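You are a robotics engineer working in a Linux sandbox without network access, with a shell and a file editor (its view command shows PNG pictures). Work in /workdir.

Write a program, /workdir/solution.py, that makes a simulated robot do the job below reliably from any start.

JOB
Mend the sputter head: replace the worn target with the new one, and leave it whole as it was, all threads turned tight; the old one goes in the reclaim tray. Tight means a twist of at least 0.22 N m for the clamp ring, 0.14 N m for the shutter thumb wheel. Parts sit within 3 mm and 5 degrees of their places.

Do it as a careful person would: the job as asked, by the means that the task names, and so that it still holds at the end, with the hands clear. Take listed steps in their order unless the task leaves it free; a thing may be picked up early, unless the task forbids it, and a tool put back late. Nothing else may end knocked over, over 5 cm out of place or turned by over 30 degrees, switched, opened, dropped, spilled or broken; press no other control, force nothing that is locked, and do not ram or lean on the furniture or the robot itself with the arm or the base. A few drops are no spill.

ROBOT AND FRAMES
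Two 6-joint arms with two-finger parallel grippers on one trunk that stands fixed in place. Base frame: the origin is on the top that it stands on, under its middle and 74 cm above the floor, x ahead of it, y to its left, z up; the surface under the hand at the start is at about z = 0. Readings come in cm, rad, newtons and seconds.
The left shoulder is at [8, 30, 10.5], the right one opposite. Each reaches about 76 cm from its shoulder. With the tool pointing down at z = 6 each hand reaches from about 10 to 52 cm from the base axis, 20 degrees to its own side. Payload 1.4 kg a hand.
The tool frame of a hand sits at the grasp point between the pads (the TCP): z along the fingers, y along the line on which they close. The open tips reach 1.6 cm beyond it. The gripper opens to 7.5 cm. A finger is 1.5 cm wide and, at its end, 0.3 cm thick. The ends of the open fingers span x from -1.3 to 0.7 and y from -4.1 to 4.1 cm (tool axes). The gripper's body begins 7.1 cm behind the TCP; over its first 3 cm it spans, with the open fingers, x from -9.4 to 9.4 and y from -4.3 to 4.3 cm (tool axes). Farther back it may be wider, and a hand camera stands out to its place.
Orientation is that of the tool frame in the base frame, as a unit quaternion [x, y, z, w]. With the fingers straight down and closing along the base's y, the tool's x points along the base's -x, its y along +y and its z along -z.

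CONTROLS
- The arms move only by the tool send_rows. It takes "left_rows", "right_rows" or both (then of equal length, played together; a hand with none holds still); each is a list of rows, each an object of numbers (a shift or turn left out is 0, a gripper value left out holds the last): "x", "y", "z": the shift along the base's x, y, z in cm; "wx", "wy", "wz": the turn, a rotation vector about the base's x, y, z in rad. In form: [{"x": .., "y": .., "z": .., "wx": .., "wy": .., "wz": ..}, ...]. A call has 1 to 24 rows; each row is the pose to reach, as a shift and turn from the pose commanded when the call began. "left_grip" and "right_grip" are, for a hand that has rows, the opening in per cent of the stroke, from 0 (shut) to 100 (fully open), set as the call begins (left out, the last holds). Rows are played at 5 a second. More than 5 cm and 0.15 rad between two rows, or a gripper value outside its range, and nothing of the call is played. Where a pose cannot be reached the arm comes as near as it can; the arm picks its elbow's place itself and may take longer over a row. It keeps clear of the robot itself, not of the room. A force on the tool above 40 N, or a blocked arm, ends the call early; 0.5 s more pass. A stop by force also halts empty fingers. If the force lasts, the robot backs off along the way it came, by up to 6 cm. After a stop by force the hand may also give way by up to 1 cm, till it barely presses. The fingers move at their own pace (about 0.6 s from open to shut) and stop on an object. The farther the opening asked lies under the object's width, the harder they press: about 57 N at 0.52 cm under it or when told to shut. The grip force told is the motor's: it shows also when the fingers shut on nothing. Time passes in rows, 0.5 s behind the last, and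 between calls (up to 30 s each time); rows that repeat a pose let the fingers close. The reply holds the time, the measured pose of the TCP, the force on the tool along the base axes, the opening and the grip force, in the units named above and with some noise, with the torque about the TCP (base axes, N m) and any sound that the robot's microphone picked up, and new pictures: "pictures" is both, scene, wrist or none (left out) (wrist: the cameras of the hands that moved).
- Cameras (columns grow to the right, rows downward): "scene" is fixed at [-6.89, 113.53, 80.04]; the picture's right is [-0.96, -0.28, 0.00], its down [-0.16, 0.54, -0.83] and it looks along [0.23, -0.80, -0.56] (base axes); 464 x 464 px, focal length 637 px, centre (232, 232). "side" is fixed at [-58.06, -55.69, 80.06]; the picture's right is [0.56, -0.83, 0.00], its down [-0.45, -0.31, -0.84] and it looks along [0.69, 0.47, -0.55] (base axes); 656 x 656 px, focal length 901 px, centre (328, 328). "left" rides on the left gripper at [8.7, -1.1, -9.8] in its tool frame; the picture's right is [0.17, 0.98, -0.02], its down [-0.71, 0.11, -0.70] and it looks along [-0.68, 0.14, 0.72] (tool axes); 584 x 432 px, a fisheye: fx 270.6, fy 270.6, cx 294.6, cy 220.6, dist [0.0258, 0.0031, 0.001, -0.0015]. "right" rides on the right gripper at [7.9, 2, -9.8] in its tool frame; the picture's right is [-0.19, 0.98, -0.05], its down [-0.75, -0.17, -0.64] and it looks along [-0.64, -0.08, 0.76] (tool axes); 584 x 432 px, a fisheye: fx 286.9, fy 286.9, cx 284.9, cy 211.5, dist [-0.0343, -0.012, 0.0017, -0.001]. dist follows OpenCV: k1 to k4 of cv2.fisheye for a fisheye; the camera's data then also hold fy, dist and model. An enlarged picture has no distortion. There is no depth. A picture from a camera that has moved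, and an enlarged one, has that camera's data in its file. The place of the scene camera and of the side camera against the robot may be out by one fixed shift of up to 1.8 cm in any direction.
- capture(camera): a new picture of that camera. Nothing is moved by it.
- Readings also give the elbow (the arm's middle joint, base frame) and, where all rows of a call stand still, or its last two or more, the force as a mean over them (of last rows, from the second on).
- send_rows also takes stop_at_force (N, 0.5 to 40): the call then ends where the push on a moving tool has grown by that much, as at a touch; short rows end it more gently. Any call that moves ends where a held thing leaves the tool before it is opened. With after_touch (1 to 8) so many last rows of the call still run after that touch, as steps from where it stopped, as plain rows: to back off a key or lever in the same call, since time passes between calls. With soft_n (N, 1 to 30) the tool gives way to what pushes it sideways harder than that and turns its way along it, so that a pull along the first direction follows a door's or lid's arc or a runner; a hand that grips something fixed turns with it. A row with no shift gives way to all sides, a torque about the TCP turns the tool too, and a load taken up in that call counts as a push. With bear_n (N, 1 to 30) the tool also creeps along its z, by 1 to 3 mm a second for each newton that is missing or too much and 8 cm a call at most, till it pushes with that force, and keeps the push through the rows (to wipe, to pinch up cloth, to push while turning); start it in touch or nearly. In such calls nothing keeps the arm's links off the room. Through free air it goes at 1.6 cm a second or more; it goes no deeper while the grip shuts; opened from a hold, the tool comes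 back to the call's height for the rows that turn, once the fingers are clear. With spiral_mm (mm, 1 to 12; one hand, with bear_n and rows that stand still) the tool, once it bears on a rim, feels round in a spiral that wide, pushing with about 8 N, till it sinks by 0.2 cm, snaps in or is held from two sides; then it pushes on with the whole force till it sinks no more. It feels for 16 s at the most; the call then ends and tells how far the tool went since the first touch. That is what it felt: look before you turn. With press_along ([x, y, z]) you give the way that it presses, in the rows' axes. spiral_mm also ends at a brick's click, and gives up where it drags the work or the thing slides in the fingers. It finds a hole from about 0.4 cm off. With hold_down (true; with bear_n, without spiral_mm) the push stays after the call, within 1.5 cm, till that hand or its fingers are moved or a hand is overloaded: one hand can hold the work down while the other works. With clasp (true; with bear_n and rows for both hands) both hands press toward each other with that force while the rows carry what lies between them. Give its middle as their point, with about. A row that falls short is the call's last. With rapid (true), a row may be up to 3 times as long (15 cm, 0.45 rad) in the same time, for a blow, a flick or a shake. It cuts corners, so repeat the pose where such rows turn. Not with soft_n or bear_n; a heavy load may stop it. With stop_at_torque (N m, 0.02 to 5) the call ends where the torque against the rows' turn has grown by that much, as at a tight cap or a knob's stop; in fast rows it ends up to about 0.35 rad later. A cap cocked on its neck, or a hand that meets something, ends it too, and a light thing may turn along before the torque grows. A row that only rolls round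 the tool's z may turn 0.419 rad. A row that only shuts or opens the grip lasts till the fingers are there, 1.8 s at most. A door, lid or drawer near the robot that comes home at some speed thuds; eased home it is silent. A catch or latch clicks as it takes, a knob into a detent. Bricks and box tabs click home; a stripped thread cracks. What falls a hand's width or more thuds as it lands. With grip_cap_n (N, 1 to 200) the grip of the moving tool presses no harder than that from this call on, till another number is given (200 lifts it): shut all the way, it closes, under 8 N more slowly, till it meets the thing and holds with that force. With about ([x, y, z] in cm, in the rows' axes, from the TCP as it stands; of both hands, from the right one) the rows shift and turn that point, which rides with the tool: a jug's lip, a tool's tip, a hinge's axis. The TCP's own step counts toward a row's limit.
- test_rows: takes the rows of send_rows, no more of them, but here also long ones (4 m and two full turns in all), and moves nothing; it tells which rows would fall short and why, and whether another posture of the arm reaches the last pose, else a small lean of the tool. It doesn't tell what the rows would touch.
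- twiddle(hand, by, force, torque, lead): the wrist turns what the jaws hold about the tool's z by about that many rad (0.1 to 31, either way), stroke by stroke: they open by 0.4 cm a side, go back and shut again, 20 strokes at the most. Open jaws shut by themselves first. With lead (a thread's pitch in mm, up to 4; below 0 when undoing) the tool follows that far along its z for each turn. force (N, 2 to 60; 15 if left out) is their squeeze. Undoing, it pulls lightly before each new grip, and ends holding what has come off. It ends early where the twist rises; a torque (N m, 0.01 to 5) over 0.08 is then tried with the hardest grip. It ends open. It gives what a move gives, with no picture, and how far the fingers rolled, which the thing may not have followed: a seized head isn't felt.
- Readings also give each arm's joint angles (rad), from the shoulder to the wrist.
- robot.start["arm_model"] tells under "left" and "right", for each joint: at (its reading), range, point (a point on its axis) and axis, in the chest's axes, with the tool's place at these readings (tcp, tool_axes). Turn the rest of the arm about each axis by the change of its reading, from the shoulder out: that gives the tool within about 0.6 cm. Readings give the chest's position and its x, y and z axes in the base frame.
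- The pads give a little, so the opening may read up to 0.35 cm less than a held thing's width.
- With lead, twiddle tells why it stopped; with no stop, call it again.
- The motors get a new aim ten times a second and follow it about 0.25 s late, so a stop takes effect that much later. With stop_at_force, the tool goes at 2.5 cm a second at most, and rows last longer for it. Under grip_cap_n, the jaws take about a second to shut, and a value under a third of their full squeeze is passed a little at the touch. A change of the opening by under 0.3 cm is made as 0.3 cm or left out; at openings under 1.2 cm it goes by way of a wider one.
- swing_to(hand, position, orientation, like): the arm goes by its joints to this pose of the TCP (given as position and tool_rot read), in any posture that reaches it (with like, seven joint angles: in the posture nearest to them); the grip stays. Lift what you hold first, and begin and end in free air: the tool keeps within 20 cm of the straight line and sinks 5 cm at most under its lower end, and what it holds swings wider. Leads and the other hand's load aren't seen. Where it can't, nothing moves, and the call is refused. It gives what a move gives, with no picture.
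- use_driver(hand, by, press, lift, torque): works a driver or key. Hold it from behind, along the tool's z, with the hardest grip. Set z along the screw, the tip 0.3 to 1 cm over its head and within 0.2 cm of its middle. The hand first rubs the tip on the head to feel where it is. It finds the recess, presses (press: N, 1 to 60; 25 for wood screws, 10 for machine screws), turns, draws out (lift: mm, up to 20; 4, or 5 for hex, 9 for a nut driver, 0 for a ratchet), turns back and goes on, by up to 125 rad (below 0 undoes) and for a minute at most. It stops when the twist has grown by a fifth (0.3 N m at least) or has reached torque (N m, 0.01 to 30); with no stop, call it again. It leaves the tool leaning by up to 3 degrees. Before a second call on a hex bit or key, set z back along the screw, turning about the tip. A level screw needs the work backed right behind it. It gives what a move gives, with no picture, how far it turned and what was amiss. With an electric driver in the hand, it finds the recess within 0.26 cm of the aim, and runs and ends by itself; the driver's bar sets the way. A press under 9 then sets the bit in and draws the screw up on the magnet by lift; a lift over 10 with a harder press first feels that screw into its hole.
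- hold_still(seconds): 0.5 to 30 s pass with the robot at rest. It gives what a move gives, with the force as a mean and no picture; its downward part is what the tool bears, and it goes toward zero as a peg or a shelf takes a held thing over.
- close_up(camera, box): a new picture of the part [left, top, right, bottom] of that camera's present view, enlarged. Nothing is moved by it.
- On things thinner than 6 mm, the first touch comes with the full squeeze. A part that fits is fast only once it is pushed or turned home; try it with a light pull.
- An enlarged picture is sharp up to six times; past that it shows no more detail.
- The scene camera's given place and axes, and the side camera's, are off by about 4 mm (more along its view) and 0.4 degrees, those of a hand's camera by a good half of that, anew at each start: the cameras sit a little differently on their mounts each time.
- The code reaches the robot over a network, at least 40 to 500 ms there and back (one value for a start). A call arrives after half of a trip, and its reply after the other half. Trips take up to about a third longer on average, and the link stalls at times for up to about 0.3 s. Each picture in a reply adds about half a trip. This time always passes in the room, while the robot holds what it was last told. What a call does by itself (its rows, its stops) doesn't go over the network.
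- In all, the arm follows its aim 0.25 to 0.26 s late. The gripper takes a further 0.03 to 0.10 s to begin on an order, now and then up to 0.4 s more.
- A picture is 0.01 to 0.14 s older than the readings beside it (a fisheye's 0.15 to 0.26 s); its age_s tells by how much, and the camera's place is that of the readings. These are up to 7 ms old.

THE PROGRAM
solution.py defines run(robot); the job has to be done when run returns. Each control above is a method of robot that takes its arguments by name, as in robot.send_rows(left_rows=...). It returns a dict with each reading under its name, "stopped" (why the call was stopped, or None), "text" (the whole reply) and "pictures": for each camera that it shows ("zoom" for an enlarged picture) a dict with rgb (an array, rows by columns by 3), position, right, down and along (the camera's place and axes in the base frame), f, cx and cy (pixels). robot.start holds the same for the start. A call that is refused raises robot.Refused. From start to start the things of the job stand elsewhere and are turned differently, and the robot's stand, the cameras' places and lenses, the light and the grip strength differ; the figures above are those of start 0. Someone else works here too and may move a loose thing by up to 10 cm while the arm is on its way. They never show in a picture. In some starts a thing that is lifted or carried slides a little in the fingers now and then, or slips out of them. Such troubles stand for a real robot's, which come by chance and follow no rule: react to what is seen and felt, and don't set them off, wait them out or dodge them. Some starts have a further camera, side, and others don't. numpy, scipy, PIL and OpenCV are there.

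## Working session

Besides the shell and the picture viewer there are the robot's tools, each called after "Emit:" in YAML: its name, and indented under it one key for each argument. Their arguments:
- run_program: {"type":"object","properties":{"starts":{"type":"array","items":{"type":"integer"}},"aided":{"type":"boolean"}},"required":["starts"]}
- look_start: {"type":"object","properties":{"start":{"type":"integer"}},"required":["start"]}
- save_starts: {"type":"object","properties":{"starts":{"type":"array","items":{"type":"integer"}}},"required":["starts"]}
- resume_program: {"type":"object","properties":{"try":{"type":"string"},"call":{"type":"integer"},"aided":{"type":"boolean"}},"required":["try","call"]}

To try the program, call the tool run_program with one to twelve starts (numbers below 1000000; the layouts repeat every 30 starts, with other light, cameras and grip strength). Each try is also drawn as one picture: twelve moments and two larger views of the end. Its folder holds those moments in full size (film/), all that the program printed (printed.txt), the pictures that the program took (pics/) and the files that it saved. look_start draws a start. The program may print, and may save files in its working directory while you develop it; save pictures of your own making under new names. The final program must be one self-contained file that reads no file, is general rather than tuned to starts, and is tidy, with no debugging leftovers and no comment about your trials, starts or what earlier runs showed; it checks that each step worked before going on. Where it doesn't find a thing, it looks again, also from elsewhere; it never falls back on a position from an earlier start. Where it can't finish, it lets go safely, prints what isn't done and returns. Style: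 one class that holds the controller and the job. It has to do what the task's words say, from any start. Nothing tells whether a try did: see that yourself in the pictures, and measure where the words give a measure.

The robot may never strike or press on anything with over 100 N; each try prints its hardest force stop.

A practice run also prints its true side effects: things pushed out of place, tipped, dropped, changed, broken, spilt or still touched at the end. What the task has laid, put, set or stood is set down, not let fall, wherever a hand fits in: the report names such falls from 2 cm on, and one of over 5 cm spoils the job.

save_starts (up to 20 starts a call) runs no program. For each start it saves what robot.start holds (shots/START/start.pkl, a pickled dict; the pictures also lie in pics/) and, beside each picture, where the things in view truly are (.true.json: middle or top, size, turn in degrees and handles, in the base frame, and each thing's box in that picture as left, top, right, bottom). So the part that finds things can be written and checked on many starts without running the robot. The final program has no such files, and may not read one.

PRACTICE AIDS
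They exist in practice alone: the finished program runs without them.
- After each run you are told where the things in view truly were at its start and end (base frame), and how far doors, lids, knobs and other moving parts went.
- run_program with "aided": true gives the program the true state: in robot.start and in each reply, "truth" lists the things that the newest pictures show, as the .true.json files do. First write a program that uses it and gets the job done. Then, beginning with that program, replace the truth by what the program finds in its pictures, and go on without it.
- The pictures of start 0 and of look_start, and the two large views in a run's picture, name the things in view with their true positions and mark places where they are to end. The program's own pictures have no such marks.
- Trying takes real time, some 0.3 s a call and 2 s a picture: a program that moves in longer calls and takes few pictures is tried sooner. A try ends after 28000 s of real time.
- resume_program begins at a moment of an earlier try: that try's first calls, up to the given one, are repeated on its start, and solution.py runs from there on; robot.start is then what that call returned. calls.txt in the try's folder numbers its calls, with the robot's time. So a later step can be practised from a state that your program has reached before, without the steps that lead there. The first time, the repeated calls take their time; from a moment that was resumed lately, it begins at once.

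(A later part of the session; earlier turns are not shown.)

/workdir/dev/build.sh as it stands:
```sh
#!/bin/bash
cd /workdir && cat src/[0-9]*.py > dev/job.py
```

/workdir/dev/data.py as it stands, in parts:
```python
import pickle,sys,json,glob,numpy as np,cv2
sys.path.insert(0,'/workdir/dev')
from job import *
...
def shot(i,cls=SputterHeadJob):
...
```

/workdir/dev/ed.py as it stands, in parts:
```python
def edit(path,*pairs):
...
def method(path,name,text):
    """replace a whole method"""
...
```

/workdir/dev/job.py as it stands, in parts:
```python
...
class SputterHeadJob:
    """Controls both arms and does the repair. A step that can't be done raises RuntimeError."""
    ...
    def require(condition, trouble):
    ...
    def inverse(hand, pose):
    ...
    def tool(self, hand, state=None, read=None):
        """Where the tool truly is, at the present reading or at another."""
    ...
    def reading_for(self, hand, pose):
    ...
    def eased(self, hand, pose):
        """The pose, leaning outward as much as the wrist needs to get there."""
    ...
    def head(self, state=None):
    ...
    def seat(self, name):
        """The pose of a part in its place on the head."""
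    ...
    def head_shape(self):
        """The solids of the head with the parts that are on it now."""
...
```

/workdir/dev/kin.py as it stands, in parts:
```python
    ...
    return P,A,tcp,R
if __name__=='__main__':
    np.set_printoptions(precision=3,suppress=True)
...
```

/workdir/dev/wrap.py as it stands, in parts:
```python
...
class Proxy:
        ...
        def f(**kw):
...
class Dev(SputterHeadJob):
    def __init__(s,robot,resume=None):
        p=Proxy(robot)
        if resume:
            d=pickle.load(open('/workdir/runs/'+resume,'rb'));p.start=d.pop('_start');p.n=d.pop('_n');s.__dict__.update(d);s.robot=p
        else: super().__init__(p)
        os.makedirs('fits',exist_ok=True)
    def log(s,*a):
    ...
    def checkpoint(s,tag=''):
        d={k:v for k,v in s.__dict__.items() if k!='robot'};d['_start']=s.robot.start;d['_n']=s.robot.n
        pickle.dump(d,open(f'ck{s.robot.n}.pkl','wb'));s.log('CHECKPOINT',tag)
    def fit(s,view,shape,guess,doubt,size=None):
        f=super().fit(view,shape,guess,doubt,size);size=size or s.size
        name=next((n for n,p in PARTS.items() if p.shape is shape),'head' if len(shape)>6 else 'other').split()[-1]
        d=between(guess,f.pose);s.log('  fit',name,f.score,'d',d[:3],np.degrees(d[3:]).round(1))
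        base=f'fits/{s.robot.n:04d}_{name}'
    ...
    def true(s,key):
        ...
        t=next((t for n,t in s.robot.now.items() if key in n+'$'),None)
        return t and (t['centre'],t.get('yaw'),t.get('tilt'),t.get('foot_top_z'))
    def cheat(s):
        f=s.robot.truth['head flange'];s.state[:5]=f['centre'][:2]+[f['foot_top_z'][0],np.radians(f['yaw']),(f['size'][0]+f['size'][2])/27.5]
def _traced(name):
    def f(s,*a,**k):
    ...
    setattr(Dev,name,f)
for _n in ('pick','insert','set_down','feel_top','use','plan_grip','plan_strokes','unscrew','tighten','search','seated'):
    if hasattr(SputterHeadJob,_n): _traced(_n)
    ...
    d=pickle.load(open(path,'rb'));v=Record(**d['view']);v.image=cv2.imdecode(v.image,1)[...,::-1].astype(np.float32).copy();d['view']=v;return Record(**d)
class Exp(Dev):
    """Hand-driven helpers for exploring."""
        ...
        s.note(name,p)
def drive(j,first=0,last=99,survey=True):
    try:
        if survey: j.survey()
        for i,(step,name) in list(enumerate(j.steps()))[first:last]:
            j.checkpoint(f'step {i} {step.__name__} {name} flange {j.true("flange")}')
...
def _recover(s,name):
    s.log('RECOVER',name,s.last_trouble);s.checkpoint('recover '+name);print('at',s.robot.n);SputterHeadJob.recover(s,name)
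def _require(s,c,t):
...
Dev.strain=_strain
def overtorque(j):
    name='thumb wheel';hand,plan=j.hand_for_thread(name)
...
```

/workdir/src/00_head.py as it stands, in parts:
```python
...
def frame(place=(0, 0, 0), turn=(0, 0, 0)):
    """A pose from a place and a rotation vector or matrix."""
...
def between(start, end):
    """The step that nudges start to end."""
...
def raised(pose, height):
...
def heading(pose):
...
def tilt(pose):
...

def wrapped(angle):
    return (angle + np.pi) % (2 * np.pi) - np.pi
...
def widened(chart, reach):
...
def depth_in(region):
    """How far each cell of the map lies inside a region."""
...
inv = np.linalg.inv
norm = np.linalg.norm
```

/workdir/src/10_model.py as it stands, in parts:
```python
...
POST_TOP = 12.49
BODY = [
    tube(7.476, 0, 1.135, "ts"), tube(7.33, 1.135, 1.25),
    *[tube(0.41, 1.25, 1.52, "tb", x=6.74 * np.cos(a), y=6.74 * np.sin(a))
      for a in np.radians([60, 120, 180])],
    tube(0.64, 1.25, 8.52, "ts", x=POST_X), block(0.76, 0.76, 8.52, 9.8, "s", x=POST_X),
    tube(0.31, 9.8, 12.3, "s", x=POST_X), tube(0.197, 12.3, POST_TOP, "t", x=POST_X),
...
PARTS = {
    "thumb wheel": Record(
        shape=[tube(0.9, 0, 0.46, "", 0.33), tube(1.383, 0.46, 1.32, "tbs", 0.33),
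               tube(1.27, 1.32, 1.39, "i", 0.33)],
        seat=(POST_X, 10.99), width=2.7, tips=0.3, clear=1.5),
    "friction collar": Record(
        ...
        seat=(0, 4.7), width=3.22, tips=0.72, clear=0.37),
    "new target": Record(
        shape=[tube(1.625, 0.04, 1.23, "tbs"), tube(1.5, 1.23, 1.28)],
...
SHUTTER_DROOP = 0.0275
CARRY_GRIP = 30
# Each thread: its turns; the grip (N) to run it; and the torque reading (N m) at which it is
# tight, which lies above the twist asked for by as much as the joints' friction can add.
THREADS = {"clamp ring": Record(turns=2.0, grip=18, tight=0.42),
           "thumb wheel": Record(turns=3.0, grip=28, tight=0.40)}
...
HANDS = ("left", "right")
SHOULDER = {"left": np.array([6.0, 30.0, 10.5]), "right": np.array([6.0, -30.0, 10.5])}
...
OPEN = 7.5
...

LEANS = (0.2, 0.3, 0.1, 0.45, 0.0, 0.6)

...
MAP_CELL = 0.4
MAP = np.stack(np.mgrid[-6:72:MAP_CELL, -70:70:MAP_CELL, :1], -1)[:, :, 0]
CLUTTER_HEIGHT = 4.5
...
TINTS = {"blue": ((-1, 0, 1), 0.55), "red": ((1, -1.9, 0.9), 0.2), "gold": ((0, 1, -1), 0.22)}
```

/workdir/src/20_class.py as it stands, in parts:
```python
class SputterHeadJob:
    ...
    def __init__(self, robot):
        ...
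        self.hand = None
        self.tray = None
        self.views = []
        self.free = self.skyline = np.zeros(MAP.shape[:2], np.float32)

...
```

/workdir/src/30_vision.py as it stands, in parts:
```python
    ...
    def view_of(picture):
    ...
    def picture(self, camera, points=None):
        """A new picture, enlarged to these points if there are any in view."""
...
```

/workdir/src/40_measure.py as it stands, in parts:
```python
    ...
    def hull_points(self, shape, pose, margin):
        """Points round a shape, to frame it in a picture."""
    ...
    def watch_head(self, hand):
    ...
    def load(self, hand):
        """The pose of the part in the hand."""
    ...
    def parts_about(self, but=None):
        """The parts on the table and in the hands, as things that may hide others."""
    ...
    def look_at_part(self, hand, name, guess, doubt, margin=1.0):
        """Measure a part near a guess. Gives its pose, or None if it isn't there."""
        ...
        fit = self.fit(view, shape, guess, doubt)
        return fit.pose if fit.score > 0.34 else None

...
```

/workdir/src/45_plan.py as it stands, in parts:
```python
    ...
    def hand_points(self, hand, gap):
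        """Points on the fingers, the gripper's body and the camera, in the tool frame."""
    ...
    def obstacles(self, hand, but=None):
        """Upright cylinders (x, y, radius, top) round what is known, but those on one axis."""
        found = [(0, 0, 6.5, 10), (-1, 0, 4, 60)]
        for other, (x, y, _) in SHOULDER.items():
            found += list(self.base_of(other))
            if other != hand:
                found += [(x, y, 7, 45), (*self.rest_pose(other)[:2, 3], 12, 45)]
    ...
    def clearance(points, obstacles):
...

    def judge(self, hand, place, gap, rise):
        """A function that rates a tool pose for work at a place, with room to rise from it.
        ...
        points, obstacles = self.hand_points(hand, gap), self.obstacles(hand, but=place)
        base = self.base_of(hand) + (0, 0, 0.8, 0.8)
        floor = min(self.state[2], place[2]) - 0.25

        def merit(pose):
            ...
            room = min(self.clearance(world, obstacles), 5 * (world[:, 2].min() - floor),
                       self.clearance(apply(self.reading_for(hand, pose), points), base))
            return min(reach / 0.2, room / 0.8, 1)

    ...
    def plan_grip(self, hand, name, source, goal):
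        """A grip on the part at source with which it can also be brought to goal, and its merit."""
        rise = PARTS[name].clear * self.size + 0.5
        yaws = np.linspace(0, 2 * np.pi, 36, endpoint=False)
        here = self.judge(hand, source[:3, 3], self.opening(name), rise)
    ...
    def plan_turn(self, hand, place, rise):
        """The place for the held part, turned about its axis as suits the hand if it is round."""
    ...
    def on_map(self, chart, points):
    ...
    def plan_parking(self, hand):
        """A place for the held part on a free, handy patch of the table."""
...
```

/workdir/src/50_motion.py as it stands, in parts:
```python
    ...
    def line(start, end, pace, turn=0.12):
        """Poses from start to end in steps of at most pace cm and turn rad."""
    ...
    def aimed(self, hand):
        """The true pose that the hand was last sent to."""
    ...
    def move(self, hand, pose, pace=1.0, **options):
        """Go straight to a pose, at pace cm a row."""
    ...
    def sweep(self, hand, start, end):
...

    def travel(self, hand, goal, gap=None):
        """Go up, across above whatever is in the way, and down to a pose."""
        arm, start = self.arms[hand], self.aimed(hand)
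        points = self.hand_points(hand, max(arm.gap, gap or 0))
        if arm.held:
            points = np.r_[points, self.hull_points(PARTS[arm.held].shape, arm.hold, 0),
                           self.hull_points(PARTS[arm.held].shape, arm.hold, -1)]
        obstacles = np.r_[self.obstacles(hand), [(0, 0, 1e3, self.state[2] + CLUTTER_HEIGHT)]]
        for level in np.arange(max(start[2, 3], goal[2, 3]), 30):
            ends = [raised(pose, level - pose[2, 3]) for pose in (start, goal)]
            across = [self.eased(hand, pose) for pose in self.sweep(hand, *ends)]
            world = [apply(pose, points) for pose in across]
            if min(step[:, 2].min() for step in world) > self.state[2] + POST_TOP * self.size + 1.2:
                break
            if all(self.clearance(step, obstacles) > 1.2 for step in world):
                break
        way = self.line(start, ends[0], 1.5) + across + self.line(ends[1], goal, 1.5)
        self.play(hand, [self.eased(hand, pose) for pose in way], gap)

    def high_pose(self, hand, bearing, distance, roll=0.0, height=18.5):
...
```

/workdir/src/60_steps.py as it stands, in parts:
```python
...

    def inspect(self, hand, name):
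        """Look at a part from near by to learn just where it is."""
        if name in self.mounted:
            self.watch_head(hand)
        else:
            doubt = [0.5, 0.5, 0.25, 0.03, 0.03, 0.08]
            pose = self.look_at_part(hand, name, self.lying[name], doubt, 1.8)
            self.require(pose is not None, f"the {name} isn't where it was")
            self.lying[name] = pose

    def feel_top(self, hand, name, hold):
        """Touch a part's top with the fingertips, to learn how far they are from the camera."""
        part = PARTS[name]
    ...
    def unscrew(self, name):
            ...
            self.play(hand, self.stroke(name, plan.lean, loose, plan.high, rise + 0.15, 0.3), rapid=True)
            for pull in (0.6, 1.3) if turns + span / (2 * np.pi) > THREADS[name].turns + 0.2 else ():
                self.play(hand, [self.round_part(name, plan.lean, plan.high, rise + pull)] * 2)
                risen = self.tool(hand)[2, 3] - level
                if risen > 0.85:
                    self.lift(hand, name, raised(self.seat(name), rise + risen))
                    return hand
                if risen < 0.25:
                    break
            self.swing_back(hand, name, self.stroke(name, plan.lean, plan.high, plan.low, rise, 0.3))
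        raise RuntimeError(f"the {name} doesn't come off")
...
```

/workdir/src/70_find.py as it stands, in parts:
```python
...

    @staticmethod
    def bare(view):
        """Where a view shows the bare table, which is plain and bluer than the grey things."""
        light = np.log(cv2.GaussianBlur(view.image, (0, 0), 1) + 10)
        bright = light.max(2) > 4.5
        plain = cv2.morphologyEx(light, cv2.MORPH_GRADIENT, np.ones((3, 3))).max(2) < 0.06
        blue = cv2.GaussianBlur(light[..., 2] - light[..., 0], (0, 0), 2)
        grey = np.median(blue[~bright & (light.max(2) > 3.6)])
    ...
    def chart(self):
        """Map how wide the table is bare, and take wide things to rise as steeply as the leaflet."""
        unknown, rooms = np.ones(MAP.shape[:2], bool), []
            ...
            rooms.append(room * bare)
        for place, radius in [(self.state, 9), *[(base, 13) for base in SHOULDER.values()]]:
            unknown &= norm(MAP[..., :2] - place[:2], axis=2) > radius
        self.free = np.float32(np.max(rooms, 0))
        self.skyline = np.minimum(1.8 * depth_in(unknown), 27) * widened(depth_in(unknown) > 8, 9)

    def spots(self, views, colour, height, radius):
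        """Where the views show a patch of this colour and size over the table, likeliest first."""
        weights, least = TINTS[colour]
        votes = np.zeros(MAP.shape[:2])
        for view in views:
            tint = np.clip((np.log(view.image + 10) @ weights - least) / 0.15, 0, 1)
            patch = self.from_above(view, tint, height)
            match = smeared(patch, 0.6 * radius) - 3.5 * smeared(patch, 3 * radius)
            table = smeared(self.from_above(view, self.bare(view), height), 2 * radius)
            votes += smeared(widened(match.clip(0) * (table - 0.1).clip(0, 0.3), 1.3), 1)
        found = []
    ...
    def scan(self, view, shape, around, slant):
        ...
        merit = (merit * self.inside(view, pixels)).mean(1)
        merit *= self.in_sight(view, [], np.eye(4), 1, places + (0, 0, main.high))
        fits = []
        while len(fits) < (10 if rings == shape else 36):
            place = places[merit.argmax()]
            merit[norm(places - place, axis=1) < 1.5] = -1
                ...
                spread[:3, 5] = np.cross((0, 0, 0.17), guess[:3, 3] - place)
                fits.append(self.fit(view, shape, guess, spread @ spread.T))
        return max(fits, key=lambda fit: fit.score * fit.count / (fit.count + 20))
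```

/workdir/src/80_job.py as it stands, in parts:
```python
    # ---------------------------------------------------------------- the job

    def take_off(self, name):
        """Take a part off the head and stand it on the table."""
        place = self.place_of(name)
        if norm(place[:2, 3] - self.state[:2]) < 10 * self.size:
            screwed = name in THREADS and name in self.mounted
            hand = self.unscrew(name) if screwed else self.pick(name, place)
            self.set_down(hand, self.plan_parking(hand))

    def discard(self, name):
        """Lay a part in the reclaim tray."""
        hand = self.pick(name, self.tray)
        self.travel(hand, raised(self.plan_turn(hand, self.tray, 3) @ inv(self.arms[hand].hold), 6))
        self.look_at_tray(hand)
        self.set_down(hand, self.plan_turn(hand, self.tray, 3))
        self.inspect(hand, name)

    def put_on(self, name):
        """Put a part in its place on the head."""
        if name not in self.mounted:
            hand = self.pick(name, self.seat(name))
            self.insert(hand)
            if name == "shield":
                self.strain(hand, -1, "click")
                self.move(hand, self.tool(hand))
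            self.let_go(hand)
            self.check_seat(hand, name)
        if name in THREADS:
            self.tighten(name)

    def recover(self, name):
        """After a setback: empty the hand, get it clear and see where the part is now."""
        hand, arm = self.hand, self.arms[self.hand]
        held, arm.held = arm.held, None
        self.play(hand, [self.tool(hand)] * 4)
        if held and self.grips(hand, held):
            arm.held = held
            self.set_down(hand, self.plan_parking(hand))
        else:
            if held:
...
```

```bash
cd /workdir && python3 - <<'E'
import sys;sys.path.insert(0,'/workdir/dev')
from ed import *
edit('70_find.py','''        while len(fits) < (10 if rings == shape else 36):
            place =''','''        for _ in range(8 if rings == shape else 3):
            place =''','''                fits.append(self.fit(view, shape, guess, spread @ spread.T))
        return max(fits, key=lambda fit: fit.score * fit.count / (fit.count + 20))
''','''                fits.append(self.fit(view, shape, guess, spread @ spread.T))
            if max(map(self.credit, fits)) > SURE:
                break
        return max(fits, key=self.credit)

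    @staticmethod
    def credit(fit):
        """A fit's score, lessened where few edges bear it out."""
        return fit.score * min(1, fit.count / 60)

    def nearer_hand(self, place):
        return min(HANDS, key=lambda hand: norm(place[:2] - SHOULDER[hand][:2]))

    def look_from(self, hand, place, roll, back):
        """Bring the hand above all things, so far short of a place, its camera turned by roll."""
        out, points = place[:2] - SHOULDER[hand][:2], self.hand_points(hand, OPEN)
        height = self.state[2] + POST_TOP * self.size + 3.5 + back / 2
        for distance in np.arange(np.clip(norm(out) - back, 18, 40), 17, -2):
            pose = self.high_pose(hand, np.arctan2(out[1], out[0]), distance, roll, height)
            if self.headroom(apply(pose, points)) > 3:
                break
        self.travel(hand, pose, None if self.arms[hand].held else OPEN)

    def look_round(self, hand):
        """Take pictures of the table round the arm's base, and leave the hand at rest."""
        side = np.sign(SHOULDER[hand][1])
        for pose in (self.high_pose(hand, 0, 19, -1.2 * side), self.high_pose(hand, 0, 19, 1.2 * side),
                     self.rest_pose(hand)):
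            self.travel(hand, pose, OPEN)
            self.views.append(self.picture(hand))

    def sightings(self, colour, height, radius):
        """Where the pictures so far and new ones of the fixed cameras show such a patch."""
        cameras = self.robot.start["pictures"]
        views = [self.view_of(picture) for picture in cameras.values()] + self.views
        views += [self.picture(camera) for camera in cameras if camera not in HANDS]
        return self.spots(views, colour, height, radius)

    def find_head(self, hand, place):
        """Look for the head round a place, from one side after another. Tells if it is there."""
        for roll, back in LOOKOUTS:
            self.look_from(hand, place, roll, back + 3)
            fit = self.scan(self.picture(hand), self.head_shape(), place, 0.04)
            if self.credit(fit) > LIKELY:
                self.state[[0, 1, 3]] = *fit.pose[:2, 3], heading(fit.pose)
                self.doubt[[0, 1, 3], [0, 1, 3]] += 2, 2, 0.01
                if self.look_at_head(hand):
                    return True
        return False

    def find_part(self, hand, name, place):
        """Look for a part on its seat and round a place. Tells if it is there."""
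        shape, fits = PARTS[name].shape, []
        for roll, back in LOOKOUTS:
            self.look_from(hand, place, roll, back)
            view = self.picture(hand)
            view.covers += self.parts_about(but=name) + [(BODY, self.head(), self.size)]
            fits.append(self.scan(view, shape, np.r_[place[:2], self.state[2] + 0.5], 0.12))
            seated = self.fit(view, shape, self.seat(name), [0.15, 0.15, 0.6, 0.07, 0.07, 0.15])
            if (seated.pose - self.seat(name))[2, 3] > -0.35 and name == self.due:
                fits.append(seated)
            best = max(fits, key=self.credit)
            if self.credit(best) > SURE:
                closer = self.look_at_part(hand, name, best.pose, [0.3, 0.3, 0.4, 0.08, 0.08, 0.05])
                best.pose = best.pose if closer is None else closer
                break
        if self.credit(best) > LIKELY:
            self.note(name, best.pose)
        return self.credit(best) > LIKELY

    def find_tray(self, hand, place):
        """Look for the tray round a place. Tells if it is there."""
        for roll, back in LOOKOUTS:
            self.look_from(hand, place, roll, back)
            view = self.picture(hand)
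            red = self.from_above(view, self.tint(view, "red"), 1.7) > 0.5
            depth = depth_in(red) * (norm(MAP - place, axis=2) < 16)
            if depth.max() > 2.5:
                body = red & (widened(depth > max(2.4, depth.max() - 1), depth.max() + 1.5) > 0)
                place = MAP[body].mean(0) + (0, 0, self.state[2] + TRAY_FLOOR)
                if depth.max() > 4.1:
                    self.tray = frame(place)
                    return True
        return False

    def survey(self):
        """Find the head, the new target, the tray and the free parts of the table."""
        for hand in HANDS:
            self.move(hand, raised(self.tool(hand), 6), 2)
            self.look_round(hand)
        self.chart()
        self.require(any(self.find_head(self.switch_to(self.nearer_hand(spot)), spot)
                         for spot in self.sightings("blue", 8.8, 2.6)), "the head can't be found")
        self.use(self.nearer_hand(self.state))
        trays = self.sightings("red", 1.5, 5.5)
        self.require(trays, "the reclaim tray can't be found")
        self.tray = frame(trays[0] + (0, 0, TRAY_FLOOR))
        self.require(any(self.find_part(self.use(self.nearer_hand(spot)), "new target", spot)
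                         for spot in self.sightings("gold", 1.7, 1.6)),
                     "the new target can't be found")
''','''        weights, least = TINTS[colour]
        votes''','''        votes''','''            tint = np.clip((np.log(view.image + 10) @ weights - least) / 0.15, 0, 1)
            patch = self.from_above(view, tint, height)''','''            patch = self.from_above(view, self.tint(view, colour), height)''',
'''    def spots(self''','''    @staticmethod
    def tint(view, colour):
        weights, least = TINTS[colour]
        return np.clip((np.log(view.image + 10) @ weights - least) / 0.15, 0, 1)

    def spots(self''',
'''places + (0, 0, main.high))
''','''places + (0, 0, main.high))
        merit *= self.on_map(self.skyline, places) < 10
''',' and name == self.due',' and norm(place[:2] - self.state[:2]) < 12')
edit('10_model.py','LEANS = (0.2, 0.3, 0.1, 0.45, 0.0, 0.6)','''# How far the hand may lean outward, the best first; and (roll, distance) to look at a place from.
LEANS = (0.2, 0.3, 0.1, 0.45, 0.0, -0.15, -0.3, 0.6, -0.45)
LOOKOUTS = ((0, 5), (1.3, 0), (-1.3, 0))
# The scores from which on a fitted outline is likely or sure to be the thing.
LIKELY, SURE = 0.4, 0.55''','CARRY_GRIP = 30','TRAY_FLOOR = 0.4\nCARRY_GRIP = 30')
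method('45_plan.py','base_of','''    @staticmethod
    def base_of(hand):
        """Upright cylinders (x, y, radius, top) that the arm keeps its own hand out of."""
        x, y, _ = SHOULDER[hand]
        return np.array([(x, y, 6.25, 11.6), (x, y, 4.6, 17.2), (x, y - 6.7, 4.3, 5.8),
                         (x, y + 6.7, 4.3, 5.8)])
''')
edit('45_plan.py','''            found += list(self.base_of(other))
''','''            found += list(self.base_of(other) - (0, 0, 1.3, 1.5))
''','''    def judge(self''','''    def headroom(self, points):
        """How far these points stay above the wide things on the table."""
        skyline = self.on_map(self.skyline, points)
        return np.min(points[:, 2] - self.state[2] - skyline, where=skyline > 3, initial=20)

    def judge(self''','''        base = self.base_of(hand) + (0, 0, 0.8, 0.8)
''','''        base = self.base_of(hand) + (0, 0, 0.6, 0.6)
''','''            return min(reach / 0.2, room / 0.8, 1)''','''            return min(reach / 0.2, room / 0.8, max(0.7 + 0.1 * self.headroom(world), 0.2), 1)''',
'''"""Upright cylinders (x, y, radius, top) round what''','''"""Upright cylinders round what''',
'''        rise = PARTS[name].clear * self.size + 0.5
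        yaws''','''        rise = max(PARTS[name].clear * self.size + 0.5, 2.5)
        yaws''')
method('50_motion.py','travel','''    def travel(self, hand, goal, gap=None):
        """Go up, across above whatever is in the way, and down to a pose."""
        arm, start = self.arms[hand], self.aimed(hand)
        points = self.hand_points(hand, max(arm.gap, gap or 0))
        if arm.held:
            points = np.r_[points, self.hull_points(PARTS[arm.held].shape, arm.hold, 0),
                           self.hull_points(PARTS[arm.held].shape, arm.hold, -1)]
        obstacles = np.r_[self.obstacles(hand), [(0, 0, 1e3, self.state[2] + CLUTTER_HEIGHT)]]
        ceiling = self.state[2] + POST_TOP * self.size + 1.2
        for level in np.arange(min(start[2, 3], goal[2, 3]), 30):
            ends = [raised(pose, max(level - pose[2, 3], 0)) for pose in (start, goal)]
            across = [self.eased(hand, pose) for pose in self.sweep(hand, *ends)]
            if all(step[:, 2].min() > ceiling or self.clearance(step, obstacles) > 1.2
                   for step in (apply(pose, points) for pose in across)):
                break
        way = self.line(start, ends[0], 1.5) + across + self.line(ends[1], goal, 1.5)
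        self.play(hand, [self.eased(hand, pose) for pose in way], gap)
''')
method('60_steps.py','use','''    def switch_to(self, hand):
        """Send the other hand to rest."""
        if self.hand not in (None, hand):
            self.travel(self.hand, self.rest_pose(self.hand))
        self.hand = hand
        return hand

    def use(self, hand):
        """Switch to a hand, and let it learn its errors if it hasn't yet."""
        arm = self.arms[self.switch_to(hand)]
        if arm.looks < 3:
            for roll, back in LOOKOUTS:
                self.look_from(hand, self.state, roll, back)
                self.look_at_head(hand)
                self.views.append(self.picture(hand))
            self.chart()
        self.require(arm.looks >= 2, f"the {hand} camera can't make out the head")
        return hand
''')
method('60_steps.py','inspect','''    def inspect(self, hand, name):
        """Look at a part from near by to learn just where it is."""
        if name in self.mounted:
            self.watch_head(hand)
        else:
            slant = 0.1 if tilt(self.lying[name]) > 0.1 else 0.03
            doubt = [0.5, 0.5, 0.25, slant, slant, 0.08]
            pose = self.look_at_part(hand, name, levelled(self.lying[name]), doubt, 1.8)
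            self.require(pose is not None, f"the {name} isn't where it was")
            self.lying[name] = pose
''')
edit('00_head.py','''def wrapped(''','''def levelled(pose):
    """The pose stood upright, unless it clearly slants."""
    return pose if tilt(pose) > 0.1 else frame(pose[:3, 3], (0, 0, heading(pose)))


def wrapped(''')
edit('60_steps.py','''            for pull in (0.6, 1.3) if turns + span / (2 * np.pi) > THREADS[name].turns + 0.2 else ():
                self.play(hand, [self.round_part(name, plan.lean, plan.high, rise + pull)] * 2)
                risen = self.tool(hand)[2, 3] - level
                if risen > 0.85:
                    self.lift(hand, name, raised(self.seat(name), rise + risen))
                    return hand
                if risen < 0.25:
                    break
''','''            if turns + span / (2 * np.pi) > THREADS[name].turns - 0.1:
                self.move(hand, raised(self.aimed(hand), 1.55), 0.6)
                risen = self.tool(hand)[2, 3] - level
                if risen > 0.75 and self.reply[hand + "_wrist_force"][2] > -11:
                    self.lift(hand, name, raised(self.seat(name), rise + risen))
                    return hand
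''','''        else:
            self.lying[name] = pose

    def check_seat''','''        else:
            self.lying[name] = levelled(pose)

    def check_seat''','''        self.lying[name] = pose
        self.withdraw''','''        self.lying[name] = frame(pose[:3, 3], (0, 0, heading(pose)))
        self.withdraw''')
edit('40_measure.py','fit.score > 0.34','fit.score > 0.36')
open('/workdir/src/80_job.py','w').write('''    # ---------------------------------------------------------------- the job

    def take_off(self, name):
        """Take a part off the head and stand it on the table."""
        place = self.place_of(name)
        if norm(place[:2, 3] - self.state[:2]) < 10 * self.size:
            screwed = name in THREADS and name in self.mounted
            hand = self.unscrew(name) if screwed else self.pick(name, place)
            self.set_down(hand, self.plan_parking(hand))

    def in_tray(self, name):
        off = (self.place_of(name) - self.tray)[:3, 3]
        return norm(off[:2]) < 4.5 and off[2] < 1.2

    def watch_tray(self, hand):
        self.require(self.find_tray(hand, self.tray[:3, 3]), "the reclaim tray isn't where it was")

    def discard(self, name):
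        """Lay a part in the reclaim tray."""
        if not self.in_tray(name):
            hand = self.pick(name, self.tray)
            self.watch_tray(hand)
            self.set_down(hand, self.plan_turn(hand, self.tray, 3))
            self.inspect(hand, name)
        self.watch_tray(self.hand)
        self.require(self.in_tray(name), f"the {name} isn't in the tray")

    def put_on(self, name):
        """Put a part in its place on the head."""
        if name not in self.mounted:
            hand = self.pick(name, self.seat(name))
            self.insert(hand)
            if name == "shield":
                self.strain(hand, -1, "snap")
                self.move(hand, self.tool(hand))
            self.let_go(hand)
            self.check_seat(hand, name)
        if name in THREADS:
            self.tighten(name)

    def free_hand(self, name):
        """After a setback: stop pressing, put down what is still held, and get clear."""
        hand, arm = self.hand, self.arms[self.hand]
        held, arm.held = arm.held, None
        self.play(hand, [self.tool(hand)] * 4)
        if held and self.grips(hand, held):
            arm.held = held
            self.set_down(hand, self.plan_parking(hand))
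        elif held:
            self.lying[held] = self.load(hand)
        if name in self.mounted or name in self.lying:
            self.withdraw(hand, name)

    def recover(self, name):
        """After a setback: see where the head and the part are now."""
        self.free_hand(name)
        hand = self.hand
        self.look_from(hand, self.state, *LOOKOUTS[0])
        self.require(self.look_at_head(hand) or self.find_head(hand, self.state[:3].copy()),
                     "the head can't be found")
        places = [self.place_of(name)] + [self.high_pose(hand, bearing, 30) for bearing in (-1, 0, 1)]
        self.require(any(self.find_part(hand, name, place[:3, 3]) for place in places),
                     f"the {name} can't be found")

    def persist(self, step, name):
        """Do a step, beginning it anew after each setback."""
        for attempt in range(ATTEMPTS):
            try:
                if attempt:
                    self.recover(name)
                return step(name)
            except RuntimeError as trouble:
                print(f"Setback: {trouble}.")
        raise RuntimeError(f"no luck with the {name}")

    def steps(self):
        covers = ["thumb wheel", "friction collar", "shutter", "shield", "clamp ring"]
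        return ([(self.take_off, name) for name in covers] + [(self.discard, "worn target")]
                + [(self.put_on, name) for name in ["new target"] + covers[::-1]])
''')
edit('10_model.py','CARRY_GRIP = 30','CARRY_GRIP = 30\nATTEMPTS = 6')
E
dev/build.sh; cat > dev/fake.py <<'E'
"""Kinematic dry run of the plans."""
import sys,time,collections;sys.path.insert(0,'/workdir/dev')
from data import *
LO=np.array([-2.58,-1.53,-1.2,-3.05,-1.5,-2.059]);HI=np.array([2.58,2.05,1.45,0.0,1.5,2.059])
def corners(t): return apply(frame(t['centre'],(0,0,np.radians(t['yaw']))),np.array([[1,1,0],[1,-1,0],[-1,-1,0],[-1,1,0]])*t['size']/2)
class Fake(SputterHeadJob):
    def setup(s,T,rng):
        s.T=T;f=T['head flange'];s.state[:5]=f['centre'][:2]+[f['foot_top_z'][0],np.radians(f['yaw']),(f['size'][0]+f['size'][2])/27.5]
        for h in HANDS: a=s.arms[h];s.state[a.first:a.first+6]=rng.normal(size=6)*[0.03,0.01,0.01,0.02,0.05,0.04];a.looks=5;a.felt=True
        L=T['leaflet'];s.leaf=frame(L['centre'][:2]+[s.state[2]],(0,0,np.radians(L['yaw'])))
        free=np.ones(MAP.shape[:2],np.uint8)
        for n,t in T.items():
            if 'size' in t and 'centre' in t: cv2.fillPoly(free,[np.round((corners(t)-MAP[0,0])/MAP_CELL)[:,1::-1].astype(np.int32)],0)
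            elif 'corners' in t: cv2.fillConvexPoly(free,cv2.convexHull(np.round((np.array(t['corners'])-MAP[0,0])/MAP_CELL)[:,1::-1].astype(np.int32)),0)
        loc=apply(inv(s.leaf),MAP);free[(loc[...,1]>10)|(loc[...,1]<-48)|(abs(loc[...,0])>62)]=0
        for h in HANDS: free[(abs(MAP[...,0]-6)<5.5)&(abs(MAP[...,1]-SHOULDER[h][1])<12)]=0
        s.free=depth_in(free);u=free==0
        for place, radius in [(s.state, 9), *[(b, 13) for b in SHOULDER.values()]]: u &= norm(MAP[..., :2] - place[:2], axis=2) > radius
        s.skyline=np.minimum(1.8 * depth_in(u), 27) * widened(depth_in(u) > 8, 9)
        t=T['reclaim tray'];s.tray=frame(t['centre'][:2]+[s.state[2]+.4]);n=T['new target'];b=T['spares board']
        d=np.subtract(n['centre'],b['centre'])[:2];d/=norm(d)
        s.lying['new target']=frame(n['centre'],np.radians(n['tilt'])*np.r_[-d[1],d[0],0])@frame((0,0,-.64))
        s.worst=collections.defaultdict(lambda:(99,''));s.what='';s.used=''
    def mark(s,k,v):
        if v<s.worst[k][0]: s.worst[k]=(round(float(v),2),s.what)
    def play(s,hand,poses,gap=None,**o):
        a=s.arms[hand]
        if gap: a.gap=gap
        for p in poses:
            r=s.reading_for(hand,p);q=s.inverse(hand,r);s.mark('joint',min((q-LO).min(),(HI-q).min()));s.mark('ik',-norm(between(s.tool(hand,read=r),p)))
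            P=s.hand_points(hand,a.gap);s.mark('base',s.clearance(apply(r,P),s.base_of(hand)))
            P=np.r_[P,[(-4.4+4.5*np.cos(t),4.5*np.sin(t),z) for t in np.arange(8)*.785 for z in(-12,-17,-24)]]
            if a.held: P=np.r_[P,s.hull_points(PARTS[a.held].shape,a.hold,0)]
            l=apply(inv(s.leaf)@p,P);w,dp,ht=s.T['leaflet']['size']
            s.mark('leaf',np.max([abs(l[:,0])-w/2,l[:,2]-ht,l[:,1]-dp/2,-(l[:,1]+dp/2)*.88+l[:,2]*.47],0).min())
            a.read=a.aim=r
        return True
    def settle(s,hand,pose,within=0,tries=0): s.play(hand,[pose])
    def look_at_head(s,hand): return True
    def look_at_load(s,hand): pass
    def inspect(s,hand,name): pass
    def grasp(s,hand,name,force): s.arms[hand].gap=PARTS[name].width*s.size;s.used+=hand[0]
    def strain(s,*a): pass
    def check_seat(s,hand,name): s.note(name,s.seat(name));return 0
    def find_tray(s,hand,place): s.look_from(hand,place,0,5);return True
    def plan_grip(s,*a):
        r=super().plan_grip(*a);s.last=r;return r
    def reach_for(s,hand,name,grip):
        if getattr(s,'last',None) and s.last[0] is grip: s.mark('merit',s.last[1]);s.mark('lean',-np.arcsin(grip[2,0]))
        super().reach_for(hand,name,grip)
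    def turning(s,name):
        hand,plan=s.hand_for_thread(name);s.mark('span',plan.high-plan.low);s.reach_for(hand,name,s.round_part(name,plan.lean,plan.low,0));s.grasp(hand,name,1)
        s.play(hand,s.stroke(name,plan.lean,plan.low,plan.high,0,.3));return hand
    def unscrew(s,name): hand=s.turning(name);s.lift(hand,name,s.seat(name));return hand
    def tighten(s,name): s.withdraw(s.turning(name),name)
def dry(i,seed=0,prep=None):
    j,T=shot(i,Fake);j.setup(T,np.random.default_rng(i+100*seed));t=time.time();err=''
    if prep: prep(j)
    try:
        j.what='survey'
        for h in HANDS: j.move(h,raised(j.tool(h),6),2);[j.travel(h,p,OPEN) for p in (j.high_pose(h,0,19,-1.2),j.high_pose(h,0,19,1.2),j.rest_pose(h))]
        for p in (j.state,j.lying['new target'][:3,3]):
            h=j.use(j.nearer_hand(p))
            for r,b in LOOKOUTS: j.look_from(h,p,r,b)
        for step,name in j.steps(): j.what=step.__name__[:3]+'.'+name.split()[0];step(name)
        j.what='end';j.travel(j.hand,j.rest_pose(j.hand))
    except RuntimeError as e: err=f'FAIL {j.what} {e}'
    lim=dict(joint=0.02,ik=-.05,base=1.2,leaf=2.5,merit=.6,lean=0,span=1.6)
    print(i,j.used,f'{time.time()-t:.0f}s',{k:v for k,v in j.worst.items() if v[0]<lim[k]},err,flush=True);return j
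if __name__=='__main__':
    for i in sys.argv[1:]: dry(int(i)%30,int(i)//30)
E
(python3 dev/fake.py $(seq 0 14) > /tmp/o1 2>&1 & python3 dev/fake.py $(seq 15 29) > /tmp/o2 2>&1; wait); cat /tmp/o1 /tmp/o2
```

```text
0 llllllllllllll 7s {'base': (0.32, 'tak.clamp'), 'leaf': (2.43, 'survey')} 
1 llllrllrrlllll 7s {'base': (0.89, 'put.new'), 'leaf': (1.12, 'survey')} 
2 llllllllllllll 7s {'base': (0.27, 'tak.shield'), 'leaf': (0.59, 'survey')} 
3 llllllllllllll 7s {'base': (1.01, 'put.new')} 
4 llllllllllllll 7s {} 
5 llllllllllllll 7s {} 
6 llllllllllllll 7s {'base': (-0.52, 'put.new'), 'leaf': (1.14, 'tak.clamp')} 
7 rrrrrrllrrrrrr 7s {'base': (0.97, 'put.thumb'), 'leaf': (2.4, 'put.shield')} 
8 rrrrrrlrrlrrrr 8s {} 
9 llllllllllllll 7s {'base': (0.74, 'dis.worn'), 'leaf': (1.71, 'tak.clamp')} 
10 rrrrrrlrrrrrrr 8s {} 
11 lllllllrllllll 8s {'base': (1.05, 'put.clamp')} 
12 llllllllllllll 7s {'base': (0.9, 'put.clamp'), 'leaf': (1.91, 'survey')} 
13 llllllllllllll 7s {'span': (1.38, 'tak.thumb')} 
14 rrrrrrrrrrrrrr 7s {'leaf': (1.67, 'survey')} 
15 rrrrrrlrrrrrrr 7s {'leaf': (2.16, 'tak.clamp')} 
16 llllllllllllll 7s {} 
17 rrrrrrllrrrrrr 7s {'leaf': (1.79, 'survey')} 
18 rrrrrrrrrrrrrr 7s {'leaf': (1.82, 'survey')} 
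19 llllllllllllll 7s {'base': (0.25, 'dis.worn'), 'leaf': (2.32, 'survey')} 
20 llllllllllllll 7s {'base': (1.01, 'put.shield')} 
21 llllllllllrlll 8s {'base': (0.89, 'put.new'), 'leaf': (2.09, 'tak.friction'), 'lean': (-0.36, 'put.new')} 
22 lllllrlrrlllll 7s {'leaf': (0.84, 'tak.shutter')} 
23 llllllllllllll 7s {'base': (1.12, 'tak.clamp'), 'leaf': (0.13, 'survey')} 
24 llllllllllllll 7s {'leaf': (1.74, 'survey')} 
25 llllllllllllll 7s {'base': (0.99, 'put.new')} 
26 llllllllllllll 7s {'lean': (-0.3, 'put.new')} 
27 llllllllllllll 7s {} 
28 rrrrrrlrrrrrrr 7s {} 
29 llllllllllllll 7s {'leaf': (1.55, 'tak.shield'), 'lean': (-0.02, 'put.new')} 
```

```bash
cd /workdir && python3 - <<'E'
import sys;sys.path.insert(0,'/workdir/dev')
from ed import *
edit('70_find.py','''        """Map how wide the table is bare, and take wide things to rise as steeply as the leaflet."""''','''        """Map how far round each place the table is bare, and where wide things stand."""''',
'''        for place, radius in [(self.state, 9), *[(base, 13) for base in SHOULDER.values()]]:
            unknown &= norm(MAP[..., :2] - place[:2], axis=2) > radius
        self.free = np.float32(np.max(rooms, 0))
        self.skyline = np.minimum(1.8 * depth_in(unknown), 27) * widened(depth_in(unknown) > 8, 9)
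''','''        self.free = np.float32(np.max(rooms, 0))
        self.chart_bulk(unknown)

    def chart_bulk(self, unknown):
        """Take what is wide and unknown to rise away from the head, as the leaflet does."""
        known = [(self.state, 9), (self.tray[:3, 3], 7), *[(base, 13) for base in SHOULDER.values()]]
        for place, radius in known:
            unknown = unknown & (norm(MAP[..., :2] - place[:2], axis=2) > radius)
        wide = unknown & (widened(depth_in(unknown) > 8, 11) > 0)
        away = norm(MAP - self.state[:3], axis=2)
        self.bulk = depth_in(widened(wide, 2))
        self.skyline = np.float32(np.minimum(1.8 * (away + 1 - away[wide].min(initial=50)), 28))
''','self.on_map(self.skyline, places) < 10','self.on_map(self.bulk, places) < 6','if self.headroom(apply(pose, points)) > 3:','if self.inroad(apply(pose, points)) < 0.5:',
'''        self.tray = frame(trays[0] + (0, 0, TRAY_FLOOR))
''','''        self.tray = frame(trays[0] + (0, 0, TRAY_FLOOR))
        self.chart()
''')
method('45_plan.py','headroom','''    def inroad(self, points):
        """How far these points reach into the space that is kept clear for wide things."""
        low = points[:, 2] - self.state[2] < self.on_map(self.skyline, points)
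        return (self.on_map(self.bulk, points) * low).max()
''')
edit('45_plan.py','max(0.7 + 0.1 * self.headroom(world), 0.2), 1)','1 / (1 + 0.3 * self.inroad(world)))',
'''        base = self.base_of(hand) + (0, 0, 0.6, 0.6)
''','','self.clearance(apply(self.reading_for(hand, pose), points), base))','self.elbow_room(hand, pose, points) - 0.6)',
'''    def judge(self''','''    def base_room(self, hand, pose, points):
        """How far the hand stays from its own base by the arm's readings."""
        return self.clearance(apply(self.reading_for(hand, pose), points), self.base_of(hand))

    def judge(self''','elbow_room','base_room')
edit('20_class.py','self.tray = None','self.tray = np.eye(4)','self.free = self.skyline =','self.free = self.bulk = self.skyline =')
edit('50_motion.py','''        for level in np.arange(min''','''        room = min(1.3, *[self.base_room(hand, pose, points) - 0.1 for pose in (start, goal)])
        inroad = max(self.inroad(apply(pose, points)) for pose in (start, goal)) + 1

        def passable(pose):
            world = apply(pose, points)
            return world[:, 2].min() > ceiling or (
                self.clearance(world, obstacles) > 1.2 and self.inroad(world) < inroad
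                and self.base_room(hand, pose, points) > room)

        for level in np.arange(min''','''            if all(step[:, 2].min() > ceiling or self.clearance(step, obstacles) > 1.2
                   for step in (apply(pose, points) for pose in across)):
''','''            if all(map(passable, across)):
''')
edit('/workdir/dev/fake.py','''        for place, radius in [(s.state, 9), *[(b, 13) for b in SHOULDER.values()]]: u &= norm(MAP[..., :2] - place[:2], axis=2) > radius
        s.skyline=np.minimum(1.8 * depth_in(u), 27) * widened(depth_in(u) > 8, 9)
''','',"        d=np.subtract(n","        s.chart_bulk(u);d=np.subtract(n","            h=j.use(j.nearer_hand(p))\n","            h=j.use(j.nearer_hand(p));j.what='look'\n")
E
dev/build.sh; cat > dev/dry.sh <<'E'
#!/bin/bash
cd /workdir; o=${1:-0}; export OMP_NUM_THREADS=1 OPENBLAS_NUM_THREADS=1
(python3 dev/fake.py $(seq $o $((o+14))) > /tmp/o1 2>&1 & python3 dev/fake.py $(seq $((o+15)) $((o+29))) > /tmp/o2 2>&1; wait); cat /tmp/o1 /tmp/o2 | grep -v '{} $'
E
chmod +x dev/dry.sh; dev/dry.sh 0; dev/dry.sh 30
```

```text
0 llllllllllllll 7s {'base': (1.12, 'tak.clamp'), 'leaf': (2.43, 'survey')} 
1 llllrllrrlllll 8s {'base': (1.15, 'put.new'), 'leaf': (1.12, 'survey')} 
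2 llllllllllllll 8s {'leaf': (0.59, 'survey')} 
6 llllllllllllll 8s {'leaf': (2.01, 'survey')} 
7 rrrrrrlrrrrrrr 7s {'base': (0.97, 'put.thumb')} 
9 llllllllllllll 7s {'leaf': (1.71, 'tak.clamp')} 
12 llllllllllllll 7s {'leaf': (1.91, 'survey')} 
13 llllllllllllll 7s {'span': (1.38, 'tak.thumb')} 
14 rrrrrrrrrrrrrr 8s {'leaf': (1.67, 'survey')} 
17 rrrrrrllrrrrrr 7s {'leaf': (1.79, 'survey')} 
18 rrrrrrrrrrrrrr 7s {'leaf': (1.82, 'survey')} 
19 llllllllllllll 8s {'leaf': (2.02, 'put.friction')} 
21 llllllllllrlll 9s {'base': (0.53, 'put.new'), 'merit': (0.21, 'put.new'), 'lean': (-0.22, 'put.new')} 
22 lllllrllllllll 8s {'leaf': (2.19, 'put.new')} 
23 llllllllllllll 8s {'base': (1.12, 'tak.clamp'), 'leaf': (0.13, 'survey')} 
24 llllllllllllll 7s {'leaf': (1.74, 'survey')} 
26 lllllllrrrllll 7s {'lean': (-0.3, 'put.new')} 
29 llllllllllllll 7s {'lean': (-0.02, 'put.new')} 
0 llllllllllllll 7s {'base': (1.07, 'tak.clamp'), 'leaf': (2.24, 'survey')} 
1 lllllllrllllll 8s {'leaf': (2.2, 'put.thumb')} 
2 llllllllllllll 7s {'leaf': (0.52, 'survey')} 
3 llllllllllllll 8s {'leaf': (2.46, 'survey')} 
6 llllllllllllll 8s {'leaf': (1.87, 'survey')} 
7 rrrrrrlrrrrrrr 7s {'base': (0.98, 'put.thumb')} 
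9 llllllllllllll 7s {'leaf': (1.33, 'survey')} 
12 llllllllllllll 7s {'leaf': (1.35, 'survey')} 
13 llllllllllllll 7s {'base': (0.83, 'tak.shield'), 'leaf': (2.18, 'survey'), 'span': (1.38, 'tak.thumb')} 
14 rrrrrrrrrrrrrr 7s {'leaf': (1.82, 'survey')} 
17 rrrrrrllrrrrrr 7s {'leaf': (1.62, 'survey')} 
18 rrrrrrrrrrrrrr 7s {'leaf': (1.66, 'survey')} 
19 llllllllllllll 8s {'leaf': (2.02, 'put.friction')} 
21 llllllllllrlll 9s {'base': (1.08, 'put.new'), 'lean': (-0.19, 'put.new')} 
22 lllllrllllllll 8s {'leaf': (2.19, 'put.new')} 
23 llllllllllllll 7s {'leaf': (2.13, 'survey')} 
24 llllllllllllll 7s {'leaf': (1.55, 'survey')} 
26 lllllllrrrllll 7s {'leaf': (2.45, 'survey'), 'lean': (-0.3, 'put.new')} 
29 llllllllllllll 7s {'lean': (-0.02, 'put.new')} 
```

```bash
cd /workdir && python3 - <<'E'
import sys,re;sys.path.insert(0,'/workdir/dev')
from ed import *
s=open('/workdir/dev/wrap.py').read()
s=s[:s.index('class Exp(Dev)')]+s[s.index('def drive('):s.index('def overtorque')]
s=s.replace("s.log('RECOVER',name,s.last_trouble)","s.log('RECOVER',name,getattr(s,'last_trouble',''))")
s=s.replace("'search','seated')","'find_head','find_part','find_tray')")
s=s.replace("        if survey: j.survey()\n","        if survey: j.survey();j.log('state',j.state[:5],j.true('flange'),'tray',j.tray[:3,3],'new',j.lying['new target'][:3,3],np.degrees(tilt(j.lying['new target'])))\n")
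s+='''
def _chart(s):
    SputterHeadJob.chart(s)
    im=np.dstack([s.skyline.clip(0)*9*(s.bulk>0),np.clip(s.free,0,8)*25+50*(s.free>0),s.bulk.clip(0,8)*30]).astype(np.uint8)
    for n,t in s.robot.truth.items():
        if 'size' in t and 'centre' in t:
            P=apply(frame(t['centre'],(0,0,np.radians(t['yaw']))),np.array([[1,1,0],[1,-1,0],[-1,-1,0],[-1,1,0]])*t['size']/2)
            cv2.polylines(im,[np.round((P-MAP[0,0])/MAP_CELL)[:,1::-1].astype(np.int32)],True,(255,255,255))
    cv2.imwrite('map.png',im[::-1,::-1])
Dev.chart=_chart
def _scan(s,view,shape,around,slant):
    s.quiet=True;f=SputterHeadJob.scan(s,view,shape,around,slant);s.quiet=False
    s.log('  scan',f.score,f.count,f.pose[:3,3],np.degrees(tilt(f.pose)));s.fit(view,shape,f.pose,[.001]*6);return f
Dev.scan=_scan
'''
s=s.replace("size=size or s.size\n","size=size or s.size\n        if getattr(s,'quiet',0): return f\n",1)
s=s.replace("d['_start']=s.robot.start;","d['views']=[Record(**{**vars(v),'fields':{},'image':cv2.imencode('.jpg',np.uint8(v.image+.5),[1,97])[1]}) for v in s.views];d['_start']=s.robot.start;")
s=s.replace("s.__dict__.update(d);s.robot=p","s.__dict__.update(d);s.robot=p\n            for v in s.views: v.image=np.float32(cv2.imdecode(v.image,1))")
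open('/workdir/dev/wrap.py','w').write(s)
E
cat > solution.py <<'E'
import sys; sys.path.insert(0,'/workdir/dev')
from wrap import *
def run(robot): drive(Dev(robot))
E
cp solution.py dev/sol_dev.py; python3 -c "import solution"; du -sh runs; df -h /workdir | tail -1
```

```text
1.6G	runs
/dev/vda        252G  3.3G   78G   4% /
```

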